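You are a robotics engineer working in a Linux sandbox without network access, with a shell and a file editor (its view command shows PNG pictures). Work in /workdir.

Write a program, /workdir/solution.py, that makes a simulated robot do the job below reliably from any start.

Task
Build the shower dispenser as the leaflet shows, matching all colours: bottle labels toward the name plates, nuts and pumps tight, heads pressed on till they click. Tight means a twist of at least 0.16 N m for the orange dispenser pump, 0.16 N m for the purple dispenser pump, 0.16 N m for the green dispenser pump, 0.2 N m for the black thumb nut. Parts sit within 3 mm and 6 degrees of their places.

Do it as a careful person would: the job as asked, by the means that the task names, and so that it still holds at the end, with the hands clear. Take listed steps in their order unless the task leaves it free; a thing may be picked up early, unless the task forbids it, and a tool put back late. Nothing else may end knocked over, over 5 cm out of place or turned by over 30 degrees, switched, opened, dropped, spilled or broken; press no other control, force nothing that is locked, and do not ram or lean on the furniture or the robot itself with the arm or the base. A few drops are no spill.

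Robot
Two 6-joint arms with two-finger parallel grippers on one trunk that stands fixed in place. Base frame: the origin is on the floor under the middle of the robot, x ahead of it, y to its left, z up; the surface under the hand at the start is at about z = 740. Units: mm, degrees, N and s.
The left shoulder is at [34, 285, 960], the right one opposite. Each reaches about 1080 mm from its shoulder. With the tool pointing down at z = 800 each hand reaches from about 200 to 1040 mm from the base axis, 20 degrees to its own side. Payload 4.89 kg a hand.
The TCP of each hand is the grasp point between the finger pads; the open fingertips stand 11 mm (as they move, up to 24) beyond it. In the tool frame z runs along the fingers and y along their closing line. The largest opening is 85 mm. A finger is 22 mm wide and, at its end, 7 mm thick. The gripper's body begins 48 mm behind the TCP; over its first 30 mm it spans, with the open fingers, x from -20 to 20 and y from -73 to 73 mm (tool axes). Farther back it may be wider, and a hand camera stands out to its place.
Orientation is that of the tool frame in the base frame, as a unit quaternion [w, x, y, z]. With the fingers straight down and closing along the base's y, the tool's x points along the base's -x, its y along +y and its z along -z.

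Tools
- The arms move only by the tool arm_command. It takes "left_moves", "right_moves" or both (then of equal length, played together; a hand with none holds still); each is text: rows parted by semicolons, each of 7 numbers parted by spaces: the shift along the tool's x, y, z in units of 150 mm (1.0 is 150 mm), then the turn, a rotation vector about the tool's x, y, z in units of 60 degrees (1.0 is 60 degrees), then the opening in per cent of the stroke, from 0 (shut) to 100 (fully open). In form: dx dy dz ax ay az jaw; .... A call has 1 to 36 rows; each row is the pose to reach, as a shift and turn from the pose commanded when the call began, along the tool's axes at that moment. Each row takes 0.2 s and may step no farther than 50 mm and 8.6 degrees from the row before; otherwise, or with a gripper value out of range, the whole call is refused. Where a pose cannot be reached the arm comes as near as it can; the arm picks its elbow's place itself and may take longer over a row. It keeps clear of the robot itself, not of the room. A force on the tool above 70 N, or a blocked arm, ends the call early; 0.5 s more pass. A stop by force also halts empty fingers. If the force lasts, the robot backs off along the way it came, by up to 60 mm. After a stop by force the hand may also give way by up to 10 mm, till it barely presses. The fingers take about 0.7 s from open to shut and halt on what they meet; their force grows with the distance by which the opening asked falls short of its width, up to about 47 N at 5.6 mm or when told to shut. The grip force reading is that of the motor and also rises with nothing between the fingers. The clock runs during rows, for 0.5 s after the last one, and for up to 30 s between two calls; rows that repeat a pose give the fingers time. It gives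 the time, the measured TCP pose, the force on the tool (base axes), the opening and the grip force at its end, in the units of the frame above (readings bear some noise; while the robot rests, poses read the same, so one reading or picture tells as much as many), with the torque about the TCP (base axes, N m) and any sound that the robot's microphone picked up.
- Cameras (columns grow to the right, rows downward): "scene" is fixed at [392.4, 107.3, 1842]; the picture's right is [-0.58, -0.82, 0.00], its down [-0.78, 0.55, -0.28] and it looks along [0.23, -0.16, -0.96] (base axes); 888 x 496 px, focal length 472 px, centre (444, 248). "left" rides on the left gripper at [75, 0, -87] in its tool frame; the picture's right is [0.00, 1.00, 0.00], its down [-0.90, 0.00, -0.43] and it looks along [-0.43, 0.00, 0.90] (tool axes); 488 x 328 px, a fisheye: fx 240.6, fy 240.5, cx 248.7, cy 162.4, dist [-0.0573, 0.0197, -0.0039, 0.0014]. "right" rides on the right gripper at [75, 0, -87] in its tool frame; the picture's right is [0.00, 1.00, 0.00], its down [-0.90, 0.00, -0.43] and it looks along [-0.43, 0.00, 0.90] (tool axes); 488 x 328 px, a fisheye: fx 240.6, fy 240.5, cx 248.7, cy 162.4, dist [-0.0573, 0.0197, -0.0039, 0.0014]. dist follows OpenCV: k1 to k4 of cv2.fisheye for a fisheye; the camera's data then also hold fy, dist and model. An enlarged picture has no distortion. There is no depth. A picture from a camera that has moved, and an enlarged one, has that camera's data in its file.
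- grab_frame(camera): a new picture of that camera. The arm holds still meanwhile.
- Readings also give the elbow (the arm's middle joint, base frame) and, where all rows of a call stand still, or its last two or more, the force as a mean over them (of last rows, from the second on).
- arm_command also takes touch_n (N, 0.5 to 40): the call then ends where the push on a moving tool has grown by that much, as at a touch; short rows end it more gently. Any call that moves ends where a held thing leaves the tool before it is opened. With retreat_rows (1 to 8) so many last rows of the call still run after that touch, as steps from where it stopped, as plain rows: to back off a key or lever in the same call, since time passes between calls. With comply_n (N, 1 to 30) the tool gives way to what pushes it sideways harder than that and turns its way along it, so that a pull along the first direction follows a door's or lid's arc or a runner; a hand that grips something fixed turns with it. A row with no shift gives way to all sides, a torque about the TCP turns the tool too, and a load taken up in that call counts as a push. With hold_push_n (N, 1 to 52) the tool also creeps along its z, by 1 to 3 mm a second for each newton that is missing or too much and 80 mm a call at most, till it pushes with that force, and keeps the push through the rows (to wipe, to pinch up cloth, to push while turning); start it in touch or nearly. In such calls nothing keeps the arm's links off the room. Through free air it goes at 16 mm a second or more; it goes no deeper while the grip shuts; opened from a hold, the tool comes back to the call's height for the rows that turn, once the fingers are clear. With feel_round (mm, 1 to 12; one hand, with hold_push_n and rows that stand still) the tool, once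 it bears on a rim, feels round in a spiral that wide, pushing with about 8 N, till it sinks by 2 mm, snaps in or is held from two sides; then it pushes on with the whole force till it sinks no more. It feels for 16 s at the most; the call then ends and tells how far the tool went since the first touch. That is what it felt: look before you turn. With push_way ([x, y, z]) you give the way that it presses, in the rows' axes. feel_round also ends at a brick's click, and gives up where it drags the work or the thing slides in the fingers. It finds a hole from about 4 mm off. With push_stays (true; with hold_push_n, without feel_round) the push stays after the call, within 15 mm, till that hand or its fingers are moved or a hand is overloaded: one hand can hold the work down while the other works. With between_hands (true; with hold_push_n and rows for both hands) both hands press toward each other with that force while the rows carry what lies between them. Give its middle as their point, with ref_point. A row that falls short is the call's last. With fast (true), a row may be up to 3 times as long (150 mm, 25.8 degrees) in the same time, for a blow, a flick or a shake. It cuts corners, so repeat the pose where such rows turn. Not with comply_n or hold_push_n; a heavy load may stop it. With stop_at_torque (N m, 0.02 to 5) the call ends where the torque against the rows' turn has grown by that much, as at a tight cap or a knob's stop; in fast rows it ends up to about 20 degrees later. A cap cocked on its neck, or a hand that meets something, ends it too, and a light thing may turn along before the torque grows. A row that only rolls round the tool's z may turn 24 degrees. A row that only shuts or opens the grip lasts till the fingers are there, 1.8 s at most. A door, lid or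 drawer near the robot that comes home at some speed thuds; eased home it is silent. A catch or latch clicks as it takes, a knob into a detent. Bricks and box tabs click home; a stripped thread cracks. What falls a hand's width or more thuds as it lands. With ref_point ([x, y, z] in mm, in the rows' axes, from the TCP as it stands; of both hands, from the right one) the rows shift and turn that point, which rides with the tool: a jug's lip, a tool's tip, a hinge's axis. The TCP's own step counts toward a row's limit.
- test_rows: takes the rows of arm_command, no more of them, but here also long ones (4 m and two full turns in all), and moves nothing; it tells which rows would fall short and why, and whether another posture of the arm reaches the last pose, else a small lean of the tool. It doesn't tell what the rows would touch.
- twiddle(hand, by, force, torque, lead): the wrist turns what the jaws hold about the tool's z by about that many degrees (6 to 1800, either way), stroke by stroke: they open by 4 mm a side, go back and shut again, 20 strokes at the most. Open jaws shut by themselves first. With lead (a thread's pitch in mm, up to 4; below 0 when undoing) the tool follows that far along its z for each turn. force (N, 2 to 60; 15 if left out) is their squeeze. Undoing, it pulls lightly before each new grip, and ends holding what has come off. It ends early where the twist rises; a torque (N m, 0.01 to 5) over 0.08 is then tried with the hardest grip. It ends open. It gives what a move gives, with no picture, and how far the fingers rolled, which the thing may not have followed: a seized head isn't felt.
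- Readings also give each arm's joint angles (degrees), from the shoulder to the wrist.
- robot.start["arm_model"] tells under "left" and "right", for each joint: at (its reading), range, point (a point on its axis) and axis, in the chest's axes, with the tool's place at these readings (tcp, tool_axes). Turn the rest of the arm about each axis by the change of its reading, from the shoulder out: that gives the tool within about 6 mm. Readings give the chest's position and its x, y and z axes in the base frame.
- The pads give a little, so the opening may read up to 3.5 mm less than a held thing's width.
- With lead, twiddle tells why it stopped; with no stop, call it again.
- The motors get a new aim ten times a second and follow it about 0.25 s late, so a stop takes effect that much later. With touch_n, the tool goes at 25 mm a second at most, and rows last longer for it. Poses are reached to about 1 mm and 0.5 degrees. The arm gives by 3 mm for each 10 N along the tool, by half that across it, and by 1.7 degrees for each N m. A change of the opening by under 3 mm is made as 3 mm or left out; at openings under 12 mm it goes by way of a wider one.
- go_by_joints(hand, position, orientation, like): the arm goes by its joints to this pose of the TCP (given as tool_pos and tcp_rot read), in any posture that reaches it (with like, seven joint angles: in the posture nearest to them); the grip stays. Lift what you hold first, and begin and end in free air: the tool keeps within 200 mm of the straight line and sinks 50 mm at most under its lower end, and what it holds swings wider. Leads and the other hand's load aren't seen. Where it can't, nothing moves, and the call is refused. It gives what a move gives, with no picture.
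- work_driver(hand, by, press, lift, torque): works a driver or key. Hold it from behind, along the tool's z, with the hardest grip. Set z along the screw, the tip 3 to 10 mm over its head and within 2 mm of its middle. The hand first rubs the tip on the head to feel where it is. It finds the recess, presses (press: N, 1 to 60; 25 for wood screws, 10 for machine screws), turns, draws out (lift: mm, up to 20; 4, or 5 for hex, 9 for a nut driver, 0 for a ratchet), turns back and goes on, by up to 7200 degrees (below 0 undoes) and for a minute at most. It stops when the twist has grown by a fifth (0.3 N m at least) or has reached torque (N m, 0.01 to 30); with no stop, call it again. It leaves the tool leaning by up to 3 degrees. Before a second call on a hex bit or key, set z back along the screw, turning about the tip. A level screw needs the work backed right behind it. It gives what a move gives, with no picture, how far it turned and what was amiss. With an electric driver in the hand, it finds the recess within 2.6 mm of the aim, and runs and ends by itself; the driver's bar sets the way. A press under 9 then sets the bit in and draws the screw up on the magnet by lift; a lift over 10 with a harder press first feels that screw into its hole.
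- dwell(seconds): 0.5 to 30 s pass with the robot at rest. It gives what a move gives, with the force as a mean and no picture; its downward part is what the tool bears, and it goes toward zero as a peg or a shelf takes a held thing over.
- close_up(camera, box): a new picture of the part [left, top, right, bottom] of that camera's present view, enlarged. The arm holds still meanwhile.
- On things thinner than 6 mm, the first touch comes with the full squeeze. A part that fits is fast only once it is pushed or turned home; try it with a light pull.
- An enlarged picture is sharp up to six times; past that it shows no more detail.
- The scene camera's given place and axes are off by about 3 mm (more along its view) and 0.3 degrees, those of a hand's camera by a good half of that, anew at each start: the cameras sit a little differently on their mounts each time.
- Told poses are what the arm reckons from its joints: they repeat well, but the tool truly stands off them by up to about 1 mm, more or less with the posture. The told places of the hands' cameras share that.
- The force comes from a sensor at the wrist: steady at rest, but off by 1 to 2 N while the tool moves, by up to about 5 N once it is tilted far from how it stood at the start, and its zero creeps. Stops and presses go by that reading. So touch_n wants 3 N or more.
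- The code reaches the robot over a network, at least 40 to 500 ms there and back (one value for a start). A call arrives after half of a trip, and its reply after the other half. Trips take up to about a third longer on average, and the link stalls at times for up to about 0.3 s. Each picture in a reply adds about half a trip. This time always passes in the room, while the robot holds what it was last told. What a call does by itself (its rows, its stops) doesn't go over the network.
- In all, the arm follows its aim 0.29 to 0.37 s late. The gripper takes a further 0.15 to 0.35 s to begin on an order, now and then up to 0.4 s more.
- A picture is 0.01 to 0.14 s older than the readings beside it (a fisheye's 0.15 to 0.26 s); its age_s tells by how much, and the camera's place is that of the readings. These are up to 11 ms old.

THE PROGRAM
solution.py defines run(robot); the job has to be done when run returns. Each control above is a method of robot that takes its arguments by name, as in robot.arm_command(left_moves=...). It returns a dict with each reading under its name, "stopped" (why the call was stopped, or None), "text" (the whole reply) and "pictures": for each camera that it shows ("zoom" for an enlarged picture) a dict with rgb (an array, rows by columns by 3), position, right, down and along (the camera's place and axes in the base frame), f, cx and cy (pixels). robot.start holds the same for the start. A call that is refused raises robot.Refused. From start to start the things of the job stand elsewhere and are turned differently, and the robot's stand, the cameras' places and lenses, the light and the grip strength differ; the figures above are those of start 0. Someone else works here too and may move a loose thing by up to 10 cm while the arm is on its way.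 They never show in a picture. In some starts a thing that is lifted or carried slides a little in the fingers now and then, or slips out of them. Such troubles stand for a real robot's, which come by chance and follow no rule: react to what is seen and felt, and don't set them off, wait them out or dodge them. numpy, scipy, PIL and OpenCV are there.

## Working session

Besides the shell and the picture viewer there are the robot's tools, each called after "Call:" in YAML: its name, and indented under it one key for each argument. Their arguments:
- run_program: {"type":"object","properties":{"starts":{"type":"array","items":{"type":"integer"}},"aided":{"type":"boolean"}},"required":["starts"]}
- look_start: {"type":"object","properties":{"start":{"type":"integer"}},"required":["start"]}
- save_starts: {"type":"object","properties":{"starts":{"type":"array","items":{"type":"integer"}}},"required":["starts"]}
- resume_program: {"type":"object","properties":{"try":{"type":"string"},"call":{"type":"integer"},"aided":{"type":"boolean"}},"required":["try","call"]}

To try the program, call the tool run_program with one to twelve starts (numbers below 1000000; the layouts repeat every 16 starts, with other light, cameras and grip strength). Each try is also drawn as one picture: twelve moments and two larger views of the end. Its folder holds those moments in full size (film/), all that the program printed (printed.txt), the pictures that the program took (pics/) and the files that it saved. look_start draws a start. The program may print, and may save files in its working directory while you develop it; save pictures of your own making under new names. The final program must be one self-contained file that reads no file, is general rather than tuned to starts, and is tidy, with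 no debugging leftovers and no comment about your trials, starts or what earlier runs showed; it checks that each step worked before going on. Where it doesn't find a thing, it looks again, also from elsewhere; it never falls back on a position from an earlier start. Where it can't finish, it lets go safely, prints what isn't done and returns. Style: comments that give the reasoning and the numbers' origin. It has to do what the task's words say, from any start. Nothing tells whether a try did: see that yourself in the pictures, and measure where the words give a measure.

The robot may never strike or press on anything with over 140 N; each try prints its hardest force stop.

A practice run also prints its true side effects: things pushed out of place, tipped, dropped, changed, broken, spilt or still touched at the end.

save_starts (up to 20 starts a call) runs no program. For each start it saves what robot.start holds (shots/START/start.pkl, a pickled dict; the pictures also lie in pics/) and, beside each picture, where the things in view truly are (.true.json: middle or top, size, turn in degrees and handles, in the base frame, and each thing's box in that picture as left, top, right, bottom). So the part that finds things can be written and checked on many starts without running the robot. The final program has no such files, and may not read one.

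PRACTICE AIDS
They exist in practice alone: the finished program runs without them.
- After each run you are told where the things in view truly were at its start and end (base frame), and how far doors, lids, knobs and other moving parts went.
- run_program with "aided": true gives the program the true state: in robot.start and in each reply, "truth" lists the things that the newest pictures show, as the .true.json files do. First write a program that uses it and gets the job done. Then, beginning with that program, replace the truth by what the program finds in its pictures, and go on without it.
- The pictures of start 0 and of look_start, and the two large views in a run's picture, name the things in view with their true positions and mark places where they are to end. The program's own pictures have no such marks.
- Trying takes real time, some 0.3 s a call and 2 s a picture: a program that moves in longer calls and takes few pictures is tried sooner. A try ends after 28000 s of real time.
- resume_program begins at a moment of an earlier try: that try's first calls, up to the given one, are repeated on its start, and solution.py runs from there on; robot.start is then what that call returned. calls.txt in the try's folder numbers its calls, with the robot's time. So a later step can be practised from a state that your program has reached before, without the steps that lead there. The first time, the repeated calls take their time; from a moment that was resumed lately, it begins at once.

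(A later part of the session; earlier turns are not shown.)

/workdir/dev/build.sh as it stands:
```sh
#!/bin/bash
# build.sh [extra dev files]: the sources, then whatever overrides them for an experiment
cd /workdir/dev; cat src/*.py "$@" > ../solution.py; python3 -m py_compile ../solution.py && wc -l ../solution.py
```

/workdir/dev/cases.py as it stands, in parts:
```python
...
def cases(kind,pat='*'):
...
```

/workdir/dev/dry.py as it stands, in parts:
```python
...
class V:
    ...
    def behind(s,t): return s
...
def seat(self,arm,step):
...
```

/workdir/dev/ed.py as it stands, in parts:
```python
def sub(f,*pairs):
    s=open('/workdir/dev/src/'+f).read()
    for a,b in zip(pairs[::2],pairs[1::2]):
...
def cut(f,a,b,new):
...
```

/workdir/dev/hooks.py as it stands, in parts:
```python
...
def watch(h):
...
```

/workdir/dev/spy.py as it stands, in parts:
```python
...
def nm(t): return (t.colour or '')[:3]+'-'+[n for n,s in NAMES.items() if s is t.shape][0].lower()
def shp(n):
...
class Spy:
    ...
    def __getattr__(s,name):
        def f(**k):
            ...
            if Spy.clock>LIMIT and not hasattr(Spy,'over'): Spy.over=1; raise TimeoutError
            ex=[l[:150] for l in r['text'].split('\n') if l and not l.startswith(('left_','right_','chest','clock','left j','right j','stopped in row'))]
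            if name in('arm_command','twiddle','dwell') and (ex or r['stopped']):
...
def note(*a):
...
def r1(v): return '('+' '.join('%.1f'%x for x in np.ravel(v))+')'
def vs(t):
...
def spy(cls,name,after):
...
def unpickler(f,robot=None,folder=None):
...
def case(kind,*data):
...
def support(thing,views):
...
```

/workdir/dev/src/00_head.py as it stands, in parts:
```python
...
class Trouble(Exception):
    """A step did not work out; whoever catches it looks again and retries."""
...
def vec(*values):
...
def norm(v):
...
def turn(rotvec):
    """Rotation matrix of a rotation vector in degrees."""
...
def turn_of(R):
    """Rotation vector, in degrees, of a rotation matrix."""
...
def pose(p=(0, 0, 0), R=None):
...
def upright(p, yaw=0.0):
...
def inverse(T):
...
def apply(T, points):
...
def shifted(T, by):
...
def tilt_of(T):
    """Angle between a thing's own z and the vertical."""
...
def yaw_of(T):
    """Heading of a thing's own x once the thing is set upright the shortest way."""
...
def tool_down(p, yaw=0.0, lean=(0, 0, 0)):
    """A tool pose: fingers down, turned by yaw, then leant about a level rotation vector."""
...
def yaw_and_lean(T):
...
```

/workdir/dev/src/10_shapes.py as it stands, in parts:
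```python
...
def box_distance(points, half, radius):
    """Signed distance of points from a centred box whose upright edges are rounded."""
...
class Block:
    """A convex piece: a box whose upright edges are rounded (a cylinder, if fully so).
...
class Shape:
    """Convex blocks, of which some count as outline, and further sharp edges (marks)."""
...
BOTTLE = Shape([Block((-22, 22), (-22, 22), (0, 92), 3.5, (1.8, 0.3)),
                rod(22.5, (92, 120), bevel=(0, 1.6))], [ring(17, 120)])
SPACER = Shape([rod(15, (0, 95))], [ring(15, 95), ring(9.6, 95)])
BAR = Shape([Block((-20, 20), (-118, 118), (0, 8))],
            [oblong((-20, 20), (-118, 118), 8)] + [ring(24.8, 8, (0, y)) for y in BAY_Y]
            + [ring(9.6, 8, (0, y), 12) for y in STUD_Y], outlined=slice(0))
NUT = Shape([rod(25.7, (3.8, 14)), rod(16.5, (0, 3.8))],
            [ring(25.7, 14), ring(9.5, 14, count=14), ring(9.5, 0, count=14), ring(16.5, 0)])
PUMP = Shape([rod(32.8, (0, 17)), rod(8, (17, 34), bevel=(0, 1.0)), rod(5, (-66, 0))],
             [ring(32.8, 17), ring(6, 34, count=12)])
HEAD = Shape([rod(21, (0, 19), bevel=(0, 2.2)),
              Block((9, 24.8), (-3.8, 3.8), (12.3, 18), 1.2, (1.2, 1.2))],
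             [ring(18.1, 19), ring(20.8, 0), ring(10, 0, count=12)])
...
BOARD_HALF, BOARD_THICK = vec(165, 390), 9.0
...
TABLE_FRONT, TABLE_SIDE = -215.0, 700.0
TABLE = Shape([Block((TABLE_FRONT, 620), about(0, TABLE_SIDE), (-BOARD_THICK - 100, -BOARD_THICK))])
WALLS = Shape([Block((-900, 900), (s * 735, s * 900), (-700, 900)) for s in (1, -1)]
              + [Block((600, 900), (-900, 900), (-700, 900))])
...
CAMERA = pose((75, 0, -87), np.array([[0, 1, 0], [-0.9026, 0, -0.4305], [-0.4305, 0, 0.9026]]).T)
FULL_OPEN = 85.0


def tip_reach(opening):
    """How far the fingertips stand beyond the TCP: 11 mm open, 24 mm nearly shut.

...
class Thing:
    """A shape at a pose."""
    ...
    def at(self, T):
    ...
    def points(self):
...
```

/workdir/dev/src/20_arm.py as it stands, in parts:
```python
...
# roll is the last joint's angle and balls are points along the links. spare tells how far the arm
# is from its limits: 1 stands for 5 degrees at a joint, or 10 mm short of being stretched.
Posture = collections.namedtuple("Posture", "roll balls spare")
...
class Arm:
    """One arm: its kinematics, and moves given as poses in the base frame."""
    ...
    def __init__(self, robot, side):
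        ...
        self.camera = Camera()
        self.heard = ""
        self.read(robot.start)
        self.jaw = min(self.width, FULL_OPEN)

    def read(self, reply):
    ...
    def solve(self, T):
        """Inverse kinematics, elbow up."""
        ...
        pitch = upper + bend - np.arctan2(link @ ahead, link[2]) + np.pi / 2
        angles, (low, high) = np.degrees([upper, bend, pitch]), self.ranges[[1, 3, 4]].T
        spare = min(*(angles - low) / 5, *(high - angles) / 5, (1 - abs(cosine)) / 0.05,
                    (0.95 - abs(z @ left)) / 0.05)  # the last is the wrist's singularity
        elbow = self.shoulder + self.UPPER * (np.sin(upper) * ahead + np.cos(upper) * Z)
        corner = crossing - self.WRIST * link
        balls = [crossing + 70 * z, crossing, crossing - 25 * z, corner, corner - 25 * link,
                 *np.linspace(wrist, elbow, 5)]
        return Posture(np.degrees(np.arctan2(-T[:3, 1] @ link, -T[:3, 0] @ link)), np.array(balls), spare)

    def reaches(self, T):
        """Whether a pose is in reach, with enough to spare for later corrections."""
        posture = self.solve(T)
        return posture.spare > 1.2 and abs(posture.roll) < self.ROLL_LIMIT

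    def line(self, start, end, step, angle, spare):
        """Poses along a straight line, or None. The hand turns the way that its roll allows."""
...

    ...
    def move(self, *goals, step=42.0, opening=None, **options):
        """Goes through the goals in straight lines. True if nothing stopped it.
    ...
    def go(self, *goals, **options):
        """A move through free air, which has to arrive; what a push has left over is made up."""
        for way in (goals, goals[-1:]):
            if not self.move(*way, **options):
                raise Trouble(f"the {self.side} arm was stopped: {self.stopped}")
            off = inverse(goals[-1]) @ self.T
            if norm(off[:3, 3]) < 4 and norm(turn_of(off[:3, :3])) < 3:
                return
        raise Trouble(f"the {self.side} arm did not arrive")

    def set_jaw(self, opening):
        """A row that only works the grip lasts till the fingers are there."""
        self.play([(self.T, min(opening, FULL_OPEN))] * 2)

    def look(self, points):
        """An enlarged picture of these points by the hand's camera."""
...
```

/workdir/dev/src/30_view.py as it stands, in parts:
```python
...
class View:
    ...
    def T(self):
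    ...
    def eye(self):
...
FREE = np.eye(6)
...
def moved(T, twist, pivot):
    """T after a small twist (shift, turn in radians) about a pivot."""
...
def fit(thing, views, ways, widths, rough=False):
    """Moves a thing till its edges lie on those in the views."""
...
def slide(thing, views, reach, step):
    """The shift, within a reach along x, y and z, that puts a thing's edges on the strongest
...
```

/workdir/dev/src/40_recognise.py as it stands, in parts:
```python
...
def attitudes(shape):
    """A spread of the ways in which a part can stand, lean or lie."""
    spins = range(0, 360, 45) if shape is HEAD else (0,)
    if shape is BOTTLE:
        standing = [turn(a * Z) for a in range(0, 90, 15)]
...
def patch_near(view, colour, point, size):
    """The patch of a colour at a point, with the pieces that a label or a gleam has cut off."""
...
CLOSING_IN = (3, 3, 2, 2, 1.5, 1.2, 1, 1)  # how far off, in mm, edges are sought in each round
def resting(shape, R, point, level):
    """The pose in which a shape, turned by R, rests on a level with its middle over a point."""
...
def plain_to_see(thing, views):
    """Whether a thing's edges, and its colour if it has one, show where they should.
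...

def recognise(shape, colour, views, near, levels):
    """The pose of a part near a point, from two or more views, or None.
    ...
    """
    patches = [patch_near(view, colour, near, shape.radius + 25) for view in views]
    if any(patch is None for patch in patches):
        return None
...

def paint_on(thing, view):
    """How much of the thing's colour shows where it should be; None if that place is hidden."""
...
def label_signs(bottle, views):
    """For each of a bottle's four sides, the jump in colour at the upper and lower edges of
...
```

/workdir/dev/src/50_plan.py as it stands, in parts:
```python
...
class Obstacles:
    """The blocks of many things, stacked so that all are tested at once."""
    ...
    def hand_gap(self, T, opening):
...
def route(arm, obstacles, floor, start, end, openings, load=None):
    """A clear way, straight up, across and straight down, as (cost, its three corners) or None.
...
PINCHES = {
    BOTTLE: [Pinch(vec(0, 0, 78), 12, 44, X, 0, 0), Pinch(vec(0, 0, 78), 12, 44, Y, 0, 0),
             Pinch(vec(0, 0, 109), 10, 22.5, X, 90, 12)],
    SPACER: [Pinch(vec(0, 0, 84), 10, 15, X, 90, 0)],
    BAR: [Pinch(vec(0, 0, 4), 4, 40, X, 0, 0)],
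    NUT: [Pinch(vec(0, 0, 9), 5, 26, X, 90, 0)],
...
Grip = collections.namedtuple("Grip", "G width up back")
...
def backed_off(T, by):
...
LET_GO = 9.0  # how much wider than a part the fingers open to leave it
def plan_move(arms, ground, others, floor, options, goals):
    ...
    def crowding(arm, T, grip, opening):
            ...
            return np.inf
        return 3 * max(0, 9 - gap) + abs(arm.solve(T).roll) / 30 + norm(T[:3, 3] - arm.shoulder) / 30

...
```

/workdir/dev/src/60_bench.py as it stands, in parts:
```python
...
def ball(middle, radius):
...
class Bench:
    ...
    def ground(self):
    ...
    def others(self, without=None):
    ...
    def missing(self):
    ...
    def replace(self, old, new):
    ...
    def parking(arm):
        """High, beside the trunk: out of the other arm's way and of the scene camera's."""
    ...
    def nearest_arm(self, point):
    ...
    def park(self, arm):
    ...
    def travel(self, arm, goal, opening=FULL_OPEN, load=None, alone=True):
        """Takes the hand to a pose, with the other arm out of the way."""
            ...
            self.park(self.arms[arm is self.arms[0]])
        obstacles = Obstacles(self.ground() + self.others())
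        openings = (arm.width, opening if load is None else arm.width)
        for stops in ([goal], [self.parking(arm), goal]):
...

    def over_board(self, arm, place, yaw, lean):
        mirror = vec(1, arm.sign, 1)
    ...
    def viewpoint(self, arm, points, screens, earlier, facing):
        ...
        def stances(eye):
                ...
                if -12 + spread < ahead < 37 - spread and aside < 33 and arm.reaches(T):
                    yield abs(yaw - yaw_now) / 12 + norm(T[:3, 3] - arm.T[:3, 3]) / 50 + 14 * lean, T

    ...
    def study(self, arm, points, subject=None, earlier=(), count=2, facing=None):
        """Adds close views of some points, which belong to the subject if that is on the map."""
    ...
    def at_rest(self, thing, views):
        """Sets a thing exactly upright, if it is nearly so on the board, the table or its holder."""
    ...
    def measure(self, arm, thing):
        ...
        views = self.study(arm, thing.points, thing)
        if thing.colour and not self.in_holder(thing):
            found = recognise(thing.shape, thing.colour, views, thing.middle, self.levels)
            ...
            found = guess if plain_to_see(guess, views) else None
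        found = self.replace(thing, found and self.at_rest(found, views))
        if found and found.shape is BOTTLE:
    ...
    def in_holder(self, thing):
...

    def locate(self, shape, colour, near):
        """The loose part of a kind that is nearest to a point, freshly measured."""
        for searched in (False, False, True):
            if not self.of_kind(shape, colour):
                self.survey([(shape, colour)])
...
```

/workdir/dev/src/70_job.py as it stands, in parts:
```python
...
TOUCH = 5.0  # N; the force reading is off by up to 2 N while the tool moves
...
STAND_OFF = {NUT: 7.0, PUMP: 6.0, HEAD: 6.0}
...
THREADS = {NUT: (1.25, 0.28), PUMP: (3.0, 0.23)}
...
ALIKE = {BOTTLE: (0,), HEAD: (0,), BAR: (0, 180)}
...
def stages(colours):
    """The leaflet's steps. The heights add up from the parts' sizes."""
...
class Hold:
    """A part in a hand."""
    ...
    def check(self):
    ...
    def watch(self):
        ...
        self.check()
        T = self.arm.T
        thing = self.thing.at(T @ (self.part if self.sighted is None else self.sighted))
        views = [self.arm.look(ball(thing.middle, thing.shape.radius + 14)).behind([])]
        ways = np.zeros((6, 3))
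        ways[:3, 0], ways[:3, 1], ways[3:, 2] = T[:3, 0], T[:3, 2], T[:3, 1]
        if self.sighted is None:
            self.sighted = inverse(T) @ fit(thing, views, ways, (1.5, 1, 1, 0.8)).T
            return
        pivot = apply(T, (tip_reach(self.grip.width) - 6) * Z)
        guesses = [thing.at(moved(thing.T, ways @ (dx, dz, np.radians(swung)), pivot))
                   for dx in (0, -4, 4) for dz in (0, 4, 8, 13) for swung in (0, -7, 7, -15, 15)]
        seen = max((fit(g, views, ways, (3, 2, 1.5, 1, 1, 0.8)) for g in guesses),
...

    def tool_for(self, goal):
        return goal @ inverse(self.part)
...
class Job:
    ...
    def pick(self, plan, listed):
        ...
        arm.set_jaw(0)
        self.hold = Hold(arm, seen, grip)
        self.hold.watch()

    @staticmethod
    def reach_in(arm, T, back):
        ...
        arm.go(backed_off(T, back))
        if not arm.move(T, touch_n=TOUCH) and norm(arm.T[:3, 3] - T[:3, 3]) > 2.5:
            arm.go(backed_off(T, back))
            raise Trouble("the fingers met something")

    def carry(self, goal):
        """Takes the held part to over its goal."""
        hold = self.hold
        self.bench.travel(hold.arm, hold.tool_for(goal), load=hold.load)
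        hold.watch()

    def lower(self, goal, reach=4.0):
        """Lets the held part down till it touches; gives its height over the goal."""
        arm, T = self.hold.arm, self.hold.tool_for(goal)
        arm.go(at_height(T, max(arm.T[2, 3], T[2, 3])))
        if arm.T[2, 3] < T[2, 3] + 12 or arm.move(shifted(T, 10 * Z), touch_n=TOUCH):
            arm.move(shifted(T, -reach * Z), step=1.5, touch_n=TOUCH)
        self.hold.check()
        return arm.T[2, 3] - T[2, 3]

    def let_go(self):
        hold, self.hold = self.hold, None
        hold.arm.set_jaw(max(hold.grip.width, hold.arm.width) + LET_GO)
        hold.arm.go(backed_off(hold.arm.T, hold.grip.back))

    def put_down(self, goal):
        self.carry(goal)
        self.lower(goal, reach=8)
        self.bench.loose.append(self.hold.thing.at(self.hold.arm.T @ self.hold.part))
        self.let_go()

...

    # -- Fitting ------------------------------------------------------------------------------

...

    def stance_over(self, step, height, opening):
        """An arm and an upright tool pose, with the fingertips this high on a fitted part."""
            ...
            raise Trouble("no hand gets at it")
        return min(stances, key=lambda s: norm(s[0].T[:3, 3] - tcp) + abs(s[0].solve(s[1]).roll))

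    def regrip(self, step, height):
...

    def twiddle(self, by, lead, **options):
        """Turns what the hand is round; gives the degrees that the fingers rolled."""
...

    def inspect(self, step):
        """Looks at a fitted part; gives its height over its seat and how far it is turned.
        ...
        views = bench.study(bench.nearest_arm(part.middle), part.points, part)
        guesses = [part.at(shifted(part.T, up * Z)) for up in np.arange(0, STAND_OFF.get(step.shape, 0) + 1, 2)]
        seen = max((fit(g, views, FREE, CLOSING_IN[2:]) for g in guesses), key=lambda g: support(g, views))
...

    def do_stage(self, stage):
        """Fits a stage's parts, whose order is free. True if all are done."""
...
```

View /tmp/a.png

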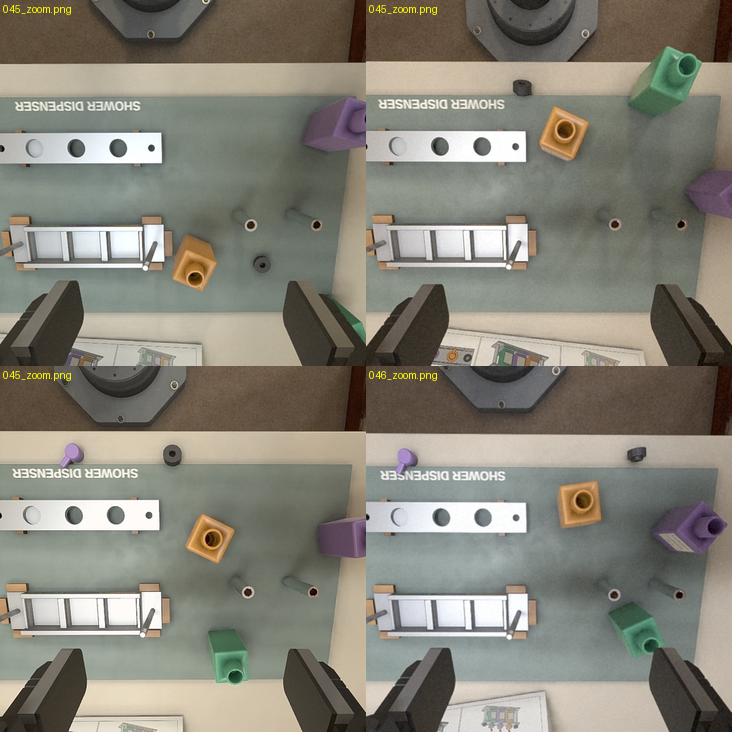

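```bash
cd /workdir/dev; cat ed.py cases.py; cat > /tmp/e1.py <<'E'
import sys; sys.path.insert(0,'/workdir/dev')
from ed import *
sub('10_shapes.py','''WALLS = Shape([Block((-900, 900), (s * 735, s * 900), (-700, 900)) for s in (1, -1)]''',
'''WALLS = Shape([Block((-900, 900), (s * (TABLE_SIDE - 10), s * 900), (-700, 900)) for s in (1, -1)]''')
sub('10_shapes.py','''FULL_OPEN = 85.0
''','''FULL_OPEN = 85.0
# The robot's trunk, in the base frame. The wrist is kept 110 mm off it: its own 60 mm and the
# margin at which the robot refuses to go on.
TRUNK = Block((-130, 110), (-330, 330), (0, 1050))
''')
sub('20_arm.py','''# is from its limits: 1 stands for 5 degrees at a joint, or 10 mm short of being stretched.''',
'''# is from its limits: 1 stands for 5 degrees at a joint, or 10 mm from full stretch or the trunk.''')
sub('20_arm.py','''        self.heard = ""
        self.read(robot.start)''','''        self.heard = ""
        self.way_in = []  # the last poses by which the hand came down from free air
        self.mishaps = []  # poses that it failed to reach, or to grip at
        self.read(robot.start)''')
cut('20_arm.py','''        angles, (low, high) =''','''    def reaches(''','''        elbow = self.shoulder + self.UPPER * (np.sin(upper) * ahead + np.cos(upper) * Z)
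        corner = crossing - self.WRIST * link
        balls = np.array([crossing + 70 * z, crossing, crossing - 25 * z, corner, corner - 25 * link,
                          *np.linspace(wrist, elbow, 5)])
        angles, (low, high) = np.degrees([upper, bend, pitch]), self.ranges[[1, 3, 4]].T
        spare = min(*(angles - low) / 5, *(high - angles) / 5, (1 - abs(cosine)) / 0.05,
                    (box_distance(balls - TRUNK.centre, TRUNK.half, 0).min() - 110) / 10,
                    (0.95 - abs(z @ left)) / 0.05)  # the last is the wrist's singularity
        return Posture(np.degrees(np.arctan2(-T[:3, 1] @ link, -T[:3, 0] @ link)), balls, spare)

''')
sub('20_arm.py','''    def line(self, start''','''    def dislike(self, T):
        """A cost for poses like those that went wrong, so that a retry is made another way."""
        return 40 * sum(norm((T - bad)[:3, 3]) < 60 and norm((T - bad)[:3, :3]) < 0.45 for bad in self.mishaps)

    def line(self, start''')
cut('20_arm.py','''        for way in (goals, goals[-1:]):''','''    def set_jaw(''','''        for way in (goals, goals[-1:]):
            if not self.move(*way, **options):
                break
            off = inverse(goals[-1]) @ self.T
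            if norm(off[:3, 3]) < 4 and norm(turn_of(off[:3, :3])) < 3:
                return
        if "left the tool" not in self.text:
            self.mishaps.append(goals[-1])
        raise Trouble(f"the {self.side} arm did not arrive: {self.stopped or 'out of reach'}")

''')
sub('50_plan.py','''        return 3 * max(0, 9 - gap) + abs(arm.solve(T).roll) / 30 + norm(T[:3, 3] - arm.shoulder) / 30''',
'''        return (3 * max(0, 9 - gap) + abs(arm.solve(T).roll) / 30 + norm(T[:3, 3] - arm.shoulder) / 30
                + arm.dislike(T))''')
cut('60_bench.py','''        obstacles = Obstacles(self.ground() + self.others())
        openings = (arm.width''','''    def over_board(''','''        way = self.way_to(arm, goal, opening, load)
        if way is None and arm.way_in:  # out of a tight spot by the way it came
            back, arm.way_in = arm.way_in[::-1], []
            arm.go(*back)
            way = self.way_to(arm, goal, opening, load)
        if way is None:
            arm.mishaps.append(goal)
            raise Trouble(f"no way for the {arm.side} arm")
        arm.way_in = []
        if load is None:
            arm.go(*way, opening=opening)
            arm.way_in = way[-2:]
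        else:  # a load stays up, to be let down by touch
            arm.go(*way[:-1])
            arm.way_in = way[-2:-1]

    def way_to(self, arm, goal, opening, load):
        """The corners of a clear way, if need be by the parking place; or None."""
        obstacles = Obstacles(self.ground() + self.others())
        openings = (arm.width, opening if load is None else arm.width)
        for stops in ([goal], [self.parking(arm), goal]):
            legs = [route(arm, obstacles, self.floor, a, b, openings, load) for a, b in zip([arm.T] + stops, stops)]
            if all(legs):
                return [T for _, corners in legs for T in corners]
        return None

''')
sub('60_bench.py','''                    yield abs(yaw - yaw_now) / 12 + norm(T[:3, 3] - arm.T[:3, 3]) / 50 + 14 * lean, T''',
'''                    effort = abs(yaw - yaw_now) / 12 + norm(T[:3, 3] - arm.T[:3, 3]) / 50 + 14 * lean
                    yield effort + arm.dislike(T), T''')
sub('70_job.py','''        if not arm.move(T, touch_n=TOUCH) and norm(arm.T[:3, 3] - T[:3, 3]) > 2.5:
            arm.go(backed_off(T, back))
            raise Trouble("the fingers met something")''','''        arm.move(T, touch_n=TOUCH)
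        if norm(arm.T[:3, 3] - T[:3, 3]) > 2.5:
            arm.mishaps.append(T)
            arm.go(backed_off(T, back))
            raise Trouble("the fingers did not get round it")''')
sub('70_job.py','''        self.hold = Hold(arm, seen, grip)
        self.hold.watch()''','''        self.hold = Hold(arm, seen, grip)
        if not self.hold.firm:
            arm.mishaps.append(arm.T)
        self.hold.watch()''')
sub('70_job.py','''        return min(stances, key=lambda s: norm(s[0].T[:3, 3] - tcp) + abs(s[0].solve(s[1]).roll))''',
'''        return min(stances, key=lambda s: norm(s[0].T[:3, 3] - tcp) + abs(s[0].solve(s[1]).roll)
                   + 10 * s[0].dislike(s[1]))''')
E
python3 /tmp/e1.py && ./build.sh spy.py hooks.py
```

```text
def sub(f,*pairs):
    s=open('/workdir/dev/src/'+f).read()
    for a,b in zip(pairs[::2],pairs[1::2]):
        assert s.count(a)==1,(f,a,s.count(a)); s=s.replace(a,b)
    open('/workdir/dev/src/'+f,'w').write(s)
def cut(f,a,b,new):
    s=open('/workdir/dev/src/'+f).read(); i=s.index(a); j=s.index(b,i) if b else len(s)
    open('/workdir/dev/src/'+f,'w').write(s[:i]+new+s[j:])
import sys,glob,os
sys.path.insert(0,'/workdir')
import solution as S
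from solution import *
from data import grid,overlay
def cases(kind,pat='*'):
    for f in sorted(glob.glob(f'/workdir/runs/{pat}/case_{kind}_*.pkl')):
        c=S.unpickler(open(f,'rb'),None,os.path.dirname(f)).load(); S.Spy.truth=c[0]
        yield (f.split('/')[-2]+':'+f.split('_')[-2],*c[1:])
2121 ../solution.py
```

```bash
cd /workdir/dev; cat > /tmp/e2.py <<'E'
import sys; sys.path.insert(0,'/workdir/dev')
from ed import *
cut('70_job.py','''        T = self.arm.T
        thing = self.thing.at(T @ (self.part if''','''    def tool_for(''','''        T = self.arm.T
        thing = self.thing.at(T @ (self.part if self.sighted is None else self.sighted))
        views = [self.arm.look(ball(thing.middle, thing.shape.radius + 14)).behind([])]
        pads = apply(T, (tip_reach(self.grip.width) - 6) * Z)
        if self.sighted is None:
            self.sighted = inverse(T) @ fit(thing, views, ways_to_slip(thing, T, pads), (1.5, 1, 1, 0.8)).T
        else:
            slip = inverse(T) @ after_slip(thing, views, T, pads).T @ inverse(self.sighted)
            self.part, self.sighted = slip @ self.part, slip @ self.sighted

''')
sub('40_recognise.py','''def paint_on(thing, view):''','''def ways_to_slip(thing, T, pads):
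    """How a thing can move between the pads of a tool at T: it slides along the tool's x and z
    and swings about its y, and a head may spin about its own axis."""
    turns = [(T[:3, 1], pads)] + [(thing.T[:3, 2], thing.T[:3, 3])] * (thing.shape is HEAD)
    return np.array([(*T[:3, 0], 0, 0, 0), (*T[:3, 2], 0, 0, 0)]
                    + [(*np.cross(axis, thing.middle - pivot), *axis) for axis, pivot in turns]).T


def after_slip(thing, views, T, pads):
    """A held thing where it now is. One camera tells depth poorly, so a slip has to fit clearly
    better than none, the more so the farther it goes, and it can't go upward."""
    ways = ways_to_slip(thing, T, pads)
    starts = [(dx, dz, swung, 0) for dx in (0, -4, 4) for dz in (0, 4, 8, 13) for swung in (0, -7, 7, -15, 15)]
    if thing.shape is HEAD:
        starts += [(0, dz, 0, spun) for dz in (0, 4) for spun in (-30, -20, -10, 10, 20, 30)]
    seen = []
    for dx, dz, *angles in starts:
        twist = ways @ vec(dx, dz, *np.radians(angles))[:ways.shape[1]]
        guess = thing.at(moved(thing.T, twist, thing.middle))
        for free in [ways] + [ways[:, 2:]] * (dx == dz == 0):
            seen.append(fit(guess, views, free, (3, 2, 1.5, 1, 1, 0.8)))

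    def merit(guess):
        slid = apply(guess.T @ inverse(thing.T), pads) - pads
        return support(guess, views) - 0.04 - 0.008 * norm(slid) - 0.1 * max(0, slid[2] - 1)

    best = max(seen, key=merit)
    return best if merit(best) > support(thing, views) else thing


def paint_on(thing, view):''')
E
python3 /tmp/e2.py && ./build.sh spy.py hooks.py; cat > t_watch.py <<'E'
from cases import *
from multiprocessing import Pool
import re
def one(pat):
    out=[]; last=None
    for tag,thing,grip,T,before,part,view in cases('watch',pat):
        if before[1] is None: part,sighted=before[0],None; continue
        if last is not None and int(tag.split(':')[1])-last<6: continue
        last=int(tag.split(':')[1])
        th=thing.at(T@before[1]); pads=apply(T,(tip_reach(grip.width)-6)*Z); views=[view.behind([])]
        r=after_slip(th,views,T,pads); slip=inverse(T)@r.T@inverse(before[1])
        new=vs(thing.at(T@slip@before[0])); old=vs(thing.at(T@before[0]))
        e=[abs(float(x)) for x in re.search(r'err \((\S+) (\S+) (\S+)\)',new).groups()] if 'err' in new else [0]
        if r is not th or max(e[:2])>1.6 or max(e)>2.5: out.append(f"{tag} {nm(thing)} sup {support(th,views):.2f}->{support(r,views):.2f} slid {r1(apply(r.T@inverse(th.T),pads)-pads)} turn {r1(turn_of(slip[:3,:3]))} OLD {old.split('yaw',1)[1]} NEW {new.split('yaw',1)[1]}")
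        else: out.append(None)
    return out
if __name__=='__main__':
    ds=[os.path.basename(d) for p in sys.argv[1:] for d in sorted(glob.glob('/workdir/runs/'+p))]
    with Pool(8) as p: res=sum(p.map(one,ds,1),[])
    print(len(res),'cases'); print('\n'.join(x for x in res if x))
E
nproc; time OMP_NUM_THREADS=1 python3 t_watch.py '011_*'
```

```text
2143 ../solution.py
2
150 cases
011_start21:0141 gre-bottle sup 0.60->0.76 slid (-0.0 -1.3 -4.5) turn (-0.0 -1.2 0.0) OLD  179.9 tilt 0.1 | err (-0.1 0.3 6.0) dyaw -0.1 ttilt 0 NEW  179.9 tilt 1.1 | err (-0.1 -0.8 1.5) dyaw -0.1 ttilt 0
011_start24:0398 ora-head sup 0.48->0.56 slid (-0.3 -0.2 0.2) turn (0.5 -2.4 4.7) OLD  -89.9 tilt 0.2 | err (-0.6 -0.3 0.7) dyaw -0.9 ttilt 0 NEW  -94.6 tilt 2.6 | err (-0.8 -0.3 0.9) dyaw -5.6 ttilt 0
011_start24:0419 ora-head sup 0.66->0.71 slid (0.7 -0.1 -0.9) turn (0.1 0.4 1.8) OLD  -179.9 tilt 0.1 | err (0.7 0.3 0.1) dyaw 0.1 ttilt 0 NEW  178.4 tilt 0.4 | err (1.4 0.5 -0.8) dyaw -1.6 ttilt 0
011_start25:0408 ora-head sup 0.65->0.72 slid (-0.0 -0.0 -0.0) turn (-0.4 -0.5 2.2) OLD  -179.9 tilt 0.2 | err (0.5 -0.5 1.0) dyaw 1.1 ttilt 0 NEW  177.9 tilt 0.6 | err (0.5 -0.3 0.9) dyaw -1.1 ttilt 0
011_start25:0444 pur-head sup 0.61->0.73 slid (-0.3 -0.2 -0.6) turn (0.6 -0.5 0.5) OLD  179.5 tilt 0.3 | err (0.4 0.2 0.8) dyaw -0.5 ttilt 1 NEW  178.9 tilt 0.9 | err (0.1 0.2 0.1) dyaw -1.1 ttilt 1
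011_start26:0200 pur-bottle sup 0.57->0.71 slid (3.7 -1.0 -1.5) turn (0.0 2.2 0.0) OLD  -90.0 tilt 0.3 | err (-1.6 0.6 2.5) dyaw 1.0 ttilt 0 NEW  -90.0 tilt 2.4 | err (0.4 0.1 1.1) dyaw 1.0 ttilt 0
011_start26:0342 -spacer sup 0.81->0.81 slid (0.0 0.0 0.0) turn (0.0 0.0 0.0) OLD  -60.0 tilt 0.3 | err (-0.7 3.4 8.8) ttilt 3 NEW  -60.0 tilt 0.3 | err (-0.7 3.4 8.8) ttilt 3
011_start26:0350 -spacer sup 0.72->0.82 slid (-0.1 0.5 -0.1) turn (0.0 -0.8 -0.0) OLD  -59.8 tilt 0.1 | err (-0.7 4.1 9.0) ttilt 2 NEW  -59.8 tilt 0.8 | err (-0.8 4.4 8.8) ttilt 2
011_start26:0358 -spacer sup 0.80->0.80 slid (0.0 -0.0 0.0) turn (-0.0 0.0 0.0) OLD  -60.0 tilt 0.3 | err (-0.9 5.1 8.9) ttilt 2 NEW  -60.0 tilt 0.3 | err (-0.9 5.1 8.9) ttilt 2
011_start26:0366 -spacer sup 0.80->0.80 slid (-0.0 -0.0 0.0) turn (0.0 0.0 -0.0) OLD  -59.8 tilt 0.4 | err (-0.9 4.4 8.7) ttilt 2 NEW  -59.8 tilt 0.4 | err (-0.9 4.4 8.7) ttilt 2
011_start26:0374 -spacer sup 0.79->0.79 slid (0.0 -0.0 0.0) turn (0.0 0.0 -0.0) OLD  -60.0 tilt 0.1 | err (-1.0 4.9 8.3) ttilt 2 NEW  -60.0 tilt 0.1 | err (-1.0 4.9 8.3) ttilt 2
011_start26:0382 -spacer sup 0.78->0.78 slid (0.0 -0.0 0.0) turn (0.0 0.0 0.0) OLD  -60.0 tilt 0.4 | err (-0.9 5.1 8.3) ttilt 1 NEW  -60.0 tilt 0.4 | err (-0.9 5.1 8.3) ttilt 1
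011_start26:0390 -spacer sup 0.71->0.78 slid (-0.0 0.0 -0.0) turn (0.0 -1.8 -0.0) OLD  -59.8 tilt 0.5 | err (-0.9 5.0 8.3) ttilt 1 NEW  -59.8 tilt 1.5 | err (-0.8 4.4 8.1) ttilt 1
011_start26:0400 -spacer sup 0.79->0.79 slid (0.0 -0.0 0.0) turn (-0.0 -0.0 -0.0) OLD  -59.8 tilt 0.8 | err (-0.7 4.6 9.2) ttilt 2 NEW  -59.8 tilt 0.8 | err (-0.7 4.6 9.2) ttilt 2
011_start26:0406 -spacer sup 0.70->0.76 slid (0.1 -0.3 0.1) turn (0.0 -1.4 0.0) OLD  -60.2 tilt 0.2 | err (-1.2 4.7 8.3) ttilt 1 NEW  -60.2 tilt 1.4 | err (-1.0 4.0 8.2) ttilt 1
011_start29:0327 pur-pump sup 0.63->0.69 slid (0.4 -0.4 0.2) turn (-0.0 0.4 -0.0) OLD  -30.2 tilt 0.5 | err (0.9 -0.8 0.4) ttilt 0 NEW  -30.2 tilt 0.8 | err (1.1 -1.0 0.6) ttilt 0
011_start30:0085 ora-bottle sup 0.57->0.72 slid (0.0 1.0 -3.2) turn (-0.0 -1.0 0.0) OLD  180.0 tilt 0.5 | err (-0.6 -0.4 4.2) dyaw 0.0 ttilt 1 NEW  180.0 tilt 1.1 | err (-0.6 0.5 1.0) dyaw -0.0 ttilt 1
011_start30:0362 ora-pump sup 0.50->0.70 slid (0.2 0.2 1.9) turn (-0.0 0.5 0.0) OLD  29.9 tilt 0.2 | err (-0.7 0.4 -1.9) ttilt 0 NEW  29.9 tilt 0.7 | err (-0.7 0.4 0.1) ttilt 0
011_start30:0513 gre-head sup 0.47->0.72 slid (0.4 -0.1 -0.7) turn (-0.4 -1.4 -13.0) OLD  179.9 tilt 0.4 | err (0.5 1.9 -0.2) dyaw -13.1 ttilt 0 NEW  -167.2 tilt 1.6 | err (1.0 0.3 -1.1) dyaw -0.2 ttilt 0
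011_start31:0456 ora-head sup 0.56->0.61 slid (0.2 0.1 0.4) turn (1.1 -1.2 1.2) OLD  -120.2 tilt 0.4 | err (0.6 -0.0 0.6) dyaw -0.2 ttilt 0 NEW  -121.1 tilt 1.7 | err (0.9 -0.1 1.0) dyaw -1.1 ttilt 0
011_start31:0477 ora-head sup 0.52->0.74 slid (0.2 -0.2 -0.4) turn (0.8 0.4 -11.8) OLD  179.7 tilt 0.0 | err (0.3 1.6 1.0) dyaw -13.3 ttilt 0 NEW  -168.5 tilt 0.9 | err (0.7 0.2 0.7) dyaw -1.5 ttilt 0
real	0m48.199s
user	1m30.605s
sys	0m0.918s
```

```bash
cd /workdir/dev; cat > /tmp/e3.py <<'E'
import sys; sys.path.insert(0,'/workdir/dev')
from ed import *
sub('40_recognise.py','support(guess, views) - 0.04 - 0.008','support(guess, views) - 0.065 - 0.008')
sub('40_recognise.py','''    spins = range(0, 360, 45) if shape is HEAD else (0,)
''','''    if shape is BAR:
        return [turn(a * Z) for a in range(0, 180, 3)]
    if shape is SPACER:
        return [np.eye(3)] + [turn(a * Z) @ turn(90 * Y) for a in range(0, 180, 6)]
    spins = range(0, 360, 45) if shape is HEAD else (0,)
''')
sub('40_recognise.py','''    patches = [patch_near(view, colour, near, shape.radius + 25) for view in views]
''','''    if colour is None:
        return recognise_metal(shape, views, near, levels)
    patches = [patch_near(view, colour, near, shape.radius + 25) for view in views]
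''')
sub('40_recognise.py','''def recognise(shape, colour''','''def recognise_metal(shape, views, near, levels):
    """Bare metal mirrors what is round it, so only its edges tell where it is."""
    slid = [slide(Thing(shape, resting(shape, R, near, level)), views, (20, 20, 6), 2.0)
            for R in attitudes(shape) for level in levels]
    guesses = [fit(guess, views, FREE, (5, 4, *CLOSING_IN)) for guess, _ in sorted(slid, key=lambda s: -s[1])[:12]]
    guesses = [g for g in guesses if g.points[:, 2].min() > min(levels) - 4 and plain_to_see(g, views)]
    return max(guesses, key=lambda g: support(g, views), default=None)


def recognise(shape, colour''')
cut('60_bench.py','''        if thing.colour and not self.in_holder(thing):''','''        found = self.replace(thing, found and''','''        found = None
        if not thing.colour or self.in_holder(thing):
            guess = fit(slide(thing, views, (6, 6, 0), 1.0)[0], views, FREE, CLOSING_IN[2:])
            found = guess if plain_to_see(guess, views) else None
        found = found or recognise(thing.shape, thing.colour, views, thing.middle, self.levels)
''')
cut('60_bench.py','''


    def locate(''','''    def locate(''','\n')
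cut('70_job.py','''        hold = self.hold
        if hold and hold.firm:''','''    # -- Fitting --''','''        hold = self.hold
        if hold is None:
            return
        if hold.firm:
            home = hold.thing.T
            if hold.thing.shape is SPACER:  # its peg is as hard to hit as its stud
                home = upright(self.free_spots(hold.thing)[0], yaw_of(hold.arm.T @ hold.part))
            with contextlib.suppress(Trouble):
                return self.put_down(home)
        if self.hold:
            with contextlib.suppress(Trouble):
                if hold.firm:  # no way home: down to whatever lies under it
                    drop = apply(hold.arm.T, hold.load)[:, 2].min() - self.bench.floor + BOARD_THICK
                    hold.arm.move(shifted(hold.arm.T, -drop * Z), touch_n=TOUCH)
            with contextlib.suppress(Trouble):
                self.let_go()
        # Till a lost part is on the map again, the hand might run into it.
        kind = hold.thing.shape, hold.thing.colour
        if kind in self.bench.missing():
            with contextlib.suppress(Trouble):
                self.bench.survey([kind])

''')
cut('70_job.py','''    def stance_over(''','''    def twiddle(''','''    def stance_over(self, step, height, opening, yaws=(0, -45, 45, -90, 90)):
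        """An arm and an upright tool pose, with the fingertips this high on a fitted part."""
        bench = self.bench
        part = bench.fitted[step.name]
        obstacles = Obstacles(bench.others(part))
        tcp = part.T[:3, 3] + (height + tip_reach(opening)) * Z
        stances = [(arm, tool_down(tcp, yaw)) for arm in bench.arms for yaw in yaws]
        stances = [(arm, T) for arm, T in stances
                   if arm.reaches(shifted(T, 45 * Z)) and obstacles.hand_gap(T, opening + LET_GO) > 1]
        if not stances:
            raise Trouble("no hand gets at it")
        return min(stances, key=lambda s: norm(s[0].T[:3, 3] - tcp) + abs(s[0].solve(s[1]).roll)
                   + 10 * s[0].dislike(s[1]))

    def regrip(self, step, height, **options):
        """Puts the open fingers upright round a part that stands this far over its seat."""
        pinch = PINCHES[step.shape][0]
        arm, T = self.stance_over(step, height + 3.5, pinch.width, **options)
        grip = Grip(inverse(shifted(self.bench.fitted[step.name].T, height * Z)) @ T, pinch.width, Z, 45)
        self.bench.travel(arm, backed_off(T, grip.back), pinch.width + LET_GO)
        self.reach_in(arm, T, grip.back)
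        self.hold = Hold(arm, self.bench.fitted[step.name].at(T @ inverse(grip.G)), grip)

''')
sub('70_job.py','''    def inspect(self, step):''','''    def align(self, step, height, turned):
        """Turns a head back on its stem, with less twist than would loosen the pump."""
        yaw = yaw_of(self.bench.fitted[step.name].T) + turned
        self.regrip(step, height, yaws=[yaw + a + b for a in (0, 180) for b in (0, -20, 20)])
        arm = self.hold.arm
        arm.set_jaw(0)
        self.hold.check()
        arm.move(pose(arm.T[:3, 3], turn(-turned * Z) @ arm.T[:3, :3]), stop_at_torque=0.12)
        self.let_go()

    def inspect(self, step):''')
cut('70_job.py','''        guesses = [part.at(shifted(part.T, up * Z))''','''    def do_stage(''','''        guesses = [part.at(part.T @ upright(up * Z, yaw)) for up in np.arange(0, STAND_OFF.get(step.shape, 0) + 3, 2)
                   for yaw in ((0, -12, 12) if step.shape is HEAD else (0,))]
        seen = max((fit(g, views, FREE, CLOSING_IN[2:]) for g in guesses), key=lambda g: support(g, views))
        if not plain_to_see(seen, views):
            seen = recognise(step.shape, step.colour, views, part.middle, [part.T[2, 3], *bench.levels])
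        if seen is None:
            del bench.fitted[step.name]
            raise Trouble("it is not in its place")
        off = inverse(part.T) @ seen.T
        high, turned = off[2, 3], yaw_of(off) if step.shape in ALIKE else 0.0
        faces = step.shape is not BOTTLE or max(s or 0 for s in label_signs(seen, views)[1:]) < 0.2
        if (norm(off[:2, 3]) > 2.8 or tilt_of(off) > 5 or not faces
                or (step.shape not in STAND_OFF and (high > 2.8 or abs(turned) > 5))):
            del bench.fitted[step.name]
            bench.loose.append(seen)
            raise Trouble("it sits askew")
        return high, turned

    def fit_part(self, step):
        """One attempt at a step, from wherever an earlier one has left the part."""
        if step.name in self.bench.fitted:
            height, turned = self.inspect(step)
        elif self.place(step):
            height, turned = STAND_OFF.get(step.shape, 0), 0.0
        else:
            return
        if step.shape in THREADS:
            self.tighten(step, height)
        elif step.shape is HEAD:
            if abs(turned) > 3:
                self.align(step, height, turned)
            self.press(step, height)
        elif self.hold:
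            self.let_go()
        height, turned = self.inspect(step)
        if height > 2.5 or abs(turned) > 4.5:
            raise Trouble(f"it stands {height:.1f} mm high and is turned by {turned:.0f} degrees")
        self.done.add(step.name)

''')
E
python3 /tmp/e3.py
python3 - <<'E'
s=open('/workdir/dev/spy.py').read()
s=s.replace("'left j','right j','stopped in row'))]","'left j','right j','stopped in row','stops so far'))]")
open('/workdir/dev/spy.py','w').write(s)
E
cat > drop.py <<'E'
# ---- fault injection, practice only ----
LIMIT=3300
class Drop:
    rng=None; seen=set(); armed=False; trials=0
    P={BOTTLE:0.25,SPACER:0.7,BAR:0.7,NUT:0.4,PUMP:0.3,HEAD:0.4}
_place=Job.place
def place(self,step):
    if Drop.rng is None: Drop.rng=np.random.default_rng(int(abs(self.bench.robot.start['left_tool_pos'][0]*1000+self.bench.board[0,3]*77)))
    Drop.step=step
    if step.name not in Drop.seen:
        Drop.seen.add(step.name); Drop.armed=Drop.rng.random()<Drop.P[step.shape]
    return _place(self,step)
Job.place=place
_carry=Job.carry
def carry(self,goal):
    if not Drop.armed: return _carry(self,goal)
    Drop.armed=False; hold=self.hold; arm=hold.arm
    self.bench.park(self.bench.arms[arm is self.bench.arms[0]])
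    def play(rows,**o):
        del arm.play
        k=int(Drop.rng.uniform(0.15,0.85)*len(rows))
        arm.play(rows[:k]+[(T,hold.grip.width+8) for T,_ in (rows+rows[-1:]*5)[k:k+5]])
        note('DROP',nm(hold.thing),f'row {k} of {len(rows)}',r1(arm.T[:3,3])); Drop.kind=hold.thing.shape,hold.thing.colour
        raise Trouble('dropped on purpose; left the tool')
    arm.play=play
    _carry(self,goal)
Job.carry=carry
_survey=Bench.survey
_wide=Bench.wide_view
def wide_view(self,arm,stance):
    v=_wide(self,arm,stance); Drop.wides.append(v); Drop.truths.update({(t['name'],tuple(np.round(np.array(t['centre'])/4))):t for t in Spy.truth}); return v
Bench.wide_view=wide_view
def survey(self,wanted=()):
    Drop.wides=[]; Drop.truths={}; before=self.others()
    metal=[k for k in wanted if k[1] is None]
    _survey(self,[k for k in wanted if k[1]])
    tr=list(Drop.truths.values())
    case('wide',Drop.wides,[t for t in before if t.shape is not WALLS],self.board,wanted,tr)
    for shape,colour in wanted:
        for t in tr:
            if shp(t['name']) is shape and (colour is None or colour in t['name']) and self.surveyed and len(wanted)==1: note('  truth',t['name'],t['centre'],t['yaw'],t['tilt'],'rel',r1(apply(inverse(self.board),t['centre'])))
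            if shp(t['name']) is shape and colour is None and (shape,None) in self.missing() and all(norm(x.middle-t['centre'])>12 for x in self.others() if x.shape is shape):
                p=vec(*t['centre'])+Drop.rng.uniform(-6,6,3)
                views=self.study(self.nearest_arm(p),ball(p,shape.radius))
                x=recognise(shape,None,views,p,self.levels)
                if x: self.loose.append(self.at_rest(x,views))
Bench.survey=survey
_insert=Job.insert
def insert(self,goal):
    hold=self.hold; arm=hold.arm
    if hold.thing.shape is HEAD and Drop.trials<2:
        Drop.trials+=1; a0=Drop.rng.uniform(0,360)
        for r,a in ((0,0),(1,a0),(2,a0+120),(1.5,a0+240)):
            off=r*turn(a*Z)@X; h=self.lower(shifted(goal,off)); p0=arm.T[:3,3].copy(); c0=Spy.clock; arm.heard=''
            arm.play([(arm.T,arm.jaw)]*2,hold_push_n=14,feel_round=3,push_way=(-arm.T[2,:3]).tolist())
            note('FEEL',r1(off[:2]),f'touch {h+6:.1f} end {arm.T[2,3]-p0[2]+h+6:.1f} rest',r1(off[:2]+(arm.T[:3,3]-p0)[:2]),f'{Spy.clock-c0:.0f}s',arm.heard)
            if 'snap' in arm.heard: return
            arm.go(shifted(hold.tool_for(goal),14*Z)); hold.watch()
        if Drop.trials==1: goal=goal@upright((0,0,0),13*np.sign(a0-180))
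    return _insert(self,goal)
Job.insert=insert
spy(Job,'align',lambda r,j,*a:f'{a[1:]}')
_call=Arm.call
def call(self,control,**k):
    _call(self,control,**k)
    if 'stop_at_torque' in k: note('  TORQUE',self.torque,yaw_and_lean(self.T)[0],self.stopped)
Arm.call=call
E
./build.sh spy.py hooks.py drop.py; python3 replay.py 2>&1 | head -5; cat replay.py | head -40
```

```text
2244 ../solution.py
Traceback (most recent call last):
  File "/workdir/dev/replay.py", line 4, in <module>
    d=sys.argv[1]; upto=int(sys.argv[2]) if len(sys.argv)>2 else 10**6
      ~~~~~~~~^^^
IndexError: list index out of range
"""replay.py RUN [upto]: runs ../solution.py on the recorded replies, in /tmp/replay/RUN"""
import sys,os,glob,cv2
sys.path.insert(0,'/workdir/dev'); from rep import replies
d=sys.argv[1]; upto=int(sys.argv[2]) if len(sys.argv)>2 else 10**6
R=replies(d); files=sorted((x for x in os.listdir(f'/workdir/runs/{d}/pics') if x.endswith('png') and not x.startswith('000_')),key=lambda x:int(x.split('_')[0]))
os.makedirs(f'/tmp/replay/{d}',exist_ok=True); os.chdir(f'/tmp/replay/{d}')
if not os.path.exists('pics'): os.symlink(f'/workdir/runs/{d}/pics','pics')
class Fake:
    class Refused(Exception): pass
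    start=R[0][2]; n=0; k=0
    def __getattr__(s,name):
        def f(**k):
            s.n+=1
            if s.n>min(upto,len(R)-1): sys.exit()
            nm,kk,r=R[s.n]
            if nm!=name: print('diverged at',s.n); sys.exit()
            if isinstance(r,str): raise s.Refused(r)
            for p in r.get('pictures',{}).values(): p['rgb']=cv2.imread('pics/'+files[s.k])[...,::-1].copy(); s.k+=1
            return r
        return f
import solution; solution.run(Fake())
```

```bash
cd /workdir/dev; python3 - <<'E'
from ed import *
sub('70_job.py','''            self.press(step, height)
''','''            if height > 1.5:
                self.press(step, height)
''')
E
./build.sh; (time timeout 560 python3 dry.py 0 3 9 10 13 15) 2>&1 | tail -30
```

```text
2046 ../solution.py
   (added hidden head)
start 0 [635. -90.]
      orange bottle left w 44 open 60 tip [ 0.  0. 63.] yaw/lean 67 0 -> -90 0 tilt 0->0
      purple bottle left w 44 open 60 tip [ 0.  0. 63.] yaw/lean -48 0 -> 90 0 tilt 0->0
      green bottle left w 44 open 60 tip [ 0.  0. 63.] yaw/lean -111 0 -> -90 0 tilt 0->0
      None spacer right w 15 open 31 tip [ 0.  0. 69.] yaw/lean 45 0 -> 75 0 tilt 0->0
      None spacer left w 15 open 31 tip [ 0.  0. 69.] yaw/lean -15 0 -> -75 0 tilt 0->0
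      None bar right w 40 open 56 tip [0. 0. 1.] yaw/lean 90 0 -> 90 0 tilt 0->0
      black nut left w 26 open 42 tip [-0.8  5.9  4.5] yaw/lean -116 55 -> -22 0 tilt 55->0
      black nut right w 26 open 42 tip [0. 0. 3.] yaw/lean -16 0 -> -0 0 tilt 0->0
      orange pump right w 33 open 49 tip [0.  0.  3.5] yaw/lean 15 0 -> 45 0 tilt 0->0
      purple pump right w 33 open 49 tip [0.  0.  3.5] yaw/lean -15 0 -> 15 0 tilt 0->0
      green pump right w 33 open 49 tip [0.  0.  3.5] yaw/lean 15 0 -> 45 0 tilt 0->0
      orange head right w 21 open 37 tip [0.  0.  3.5] yaw/lean -45 0 -> -15 0 tilt 0->0
      purple head right w 21 open 37 tip [ 2.9 -0.8  3.5] yaw/lean -0 0 -> 165 0 tilt 0->0
      green head right w 21 open 37 tip [0.  0.  3.5] yaw/lean -5 0 -> -0 0 tilt 0->0
   done 14 clock 818 cpu 29

real	0m29.778s
user	0m29.874s
sys	0m0.068s
```

```bash
cd /workdir/dev; ./build.sh spy.py hooks.py; ls ../runs/011_start16/state* ../runs/011_start18/state* | tr '\n' ' '; cat > /tmp/t.py <<'E'
import sys; sys.path.insert(0,'/workdir/dev')
from cases import *
os.chdir('/tmp'); S.note=lambda *a:print(*a)
def load(d,n):
    j=S.unpickler(open(f'/workdir/runs/{d}/state_{n}.pkl','rb'),None,f'/workdir/runs/{d}').load()
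    for a in j.bench.arms: a.__dict__.setdefault('mishaps',[]); a.__dict__.setdefault('way_in',[])
    return j
for d,n,tag,shape in (('011_start16',284,'0289',NUT),('011_start18',564,'0594',HEAD)):
    j=load(d,n); r=[c for c in cases('rec',d) if c[0].endswith(tag)][0][-1]
    b=j.bench; b.loose=[t for t in b.loose if norm(t.middle-r.middle)>15]+[r]
    if shape is HEAD: b.fitted.pop('green head',None)
    j.pick=lambda *a:None; j.put_down=lambda *a:None
    step=[s for st in stages(b.colours) for s in st if s.shape is shape and s.colour==r.colour][0]
    b.locate=lambda *a:r; j.measure_seat=lambda *a:1/0
    try: j.place(step)
    except Exception as e: print(repr(e))
E
python3 /tmp/t.py; timeout 500 python3 dry.py 3,9,10,13,15 2>&1 | tail -12
```

```text
2178 ../solution.py
../runs/011_start16/state_108.pkl ../runs/011_start16/state_143.pkl ../runs/011_start16/state_170.pkl ../runs/011_start16/state_197.pkl ../runs/011_start16/state_223.pkl ../runs/011_start16/state_241.pkl ../runs/011_start16/state_284.pkl ../runs/011_start16/state_301.pkl ../runs/011_start16/state_80.pkl ../runs/011_start18/state_125.pkl ../runs/011_start18/state_155.pkl ../runs/011_start18/state_182.pkl ../runs/011_start18/state_208.pkl ../runs/011_start18/state_234.pkl ../runs/011_start18/state_263.pkl ../runs/011_start18/state_292.pkl ../runs/011_start18/state_319.pkl ../runs/011_start18/state_346.pkl ../runs/011_start18/state_372.pkl ../runs/011_start18/state_389.pkl ../runs/011_start18/state_423.pkl ../runs/011_start18/state_458.pkl ../runs/011_start18/state_495.pkl ../runs/011_start18/state_526.pkl ../runs/011_start18/state_564.pkl ../runs/011_start18/state_597.pkl ../runs/011_start18/state_603.pkl ../runs/011_start18/state_609.pkl ../runs/011_start18/state_615.pkl ../runs/011_start18/state_621.pkl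 ../runs/011_start18/state_627.pkl ../runs/011_start18/state_70.pkl ../runs/011_start18/state_98.pkl plan none
plan left w 26 open 42 tip (6.2 2.5 9.4) yaw/lean -5 24 -> -8 30
plan none
plan none
plan right w 21 open 37 tip (4.2 1.7 9.5) yaw/lean -9 14 -> -0 0
green head: there is no room to take it
   done 13 clock 847 cpu 24
start 13 [735. -40.]
      None spacer left w 15 open 31 tip [-3.8  1.  69.5] yaw/lean -15 15 -> -75 15 tilt 0->0
      green head right w 35.3 open 51.3 tip [ 6.3 -2.9 15. ] yaw/lean 49 15 -> 0 0 tilt 90->90
      green head right w 35.3 open 51.3 tip [ 6.1 -3.8 12.7] yaw/lean 0 30 -> 105 60 tilt 90->0
   done 14 clock 888 cpu 23
start 15 [685.  60.]
      black nut left w 26 open 42 tip [0.  0.  7.5] yaw/lean -41 18 -> -7 0 tilt 18->0
      orange head right w 35.3 open 51.3 tip [ 8.3 -4.3 10. ] yaw/lean -83 15 -> -15 15 tilt 0->0
      purple head left w 21 open 30 tip [-9.9 -2.7  6. ] yaw/lean -27 15 -> -165 15 tilt 0->0
   done 14 clock 836 cpu 24
```

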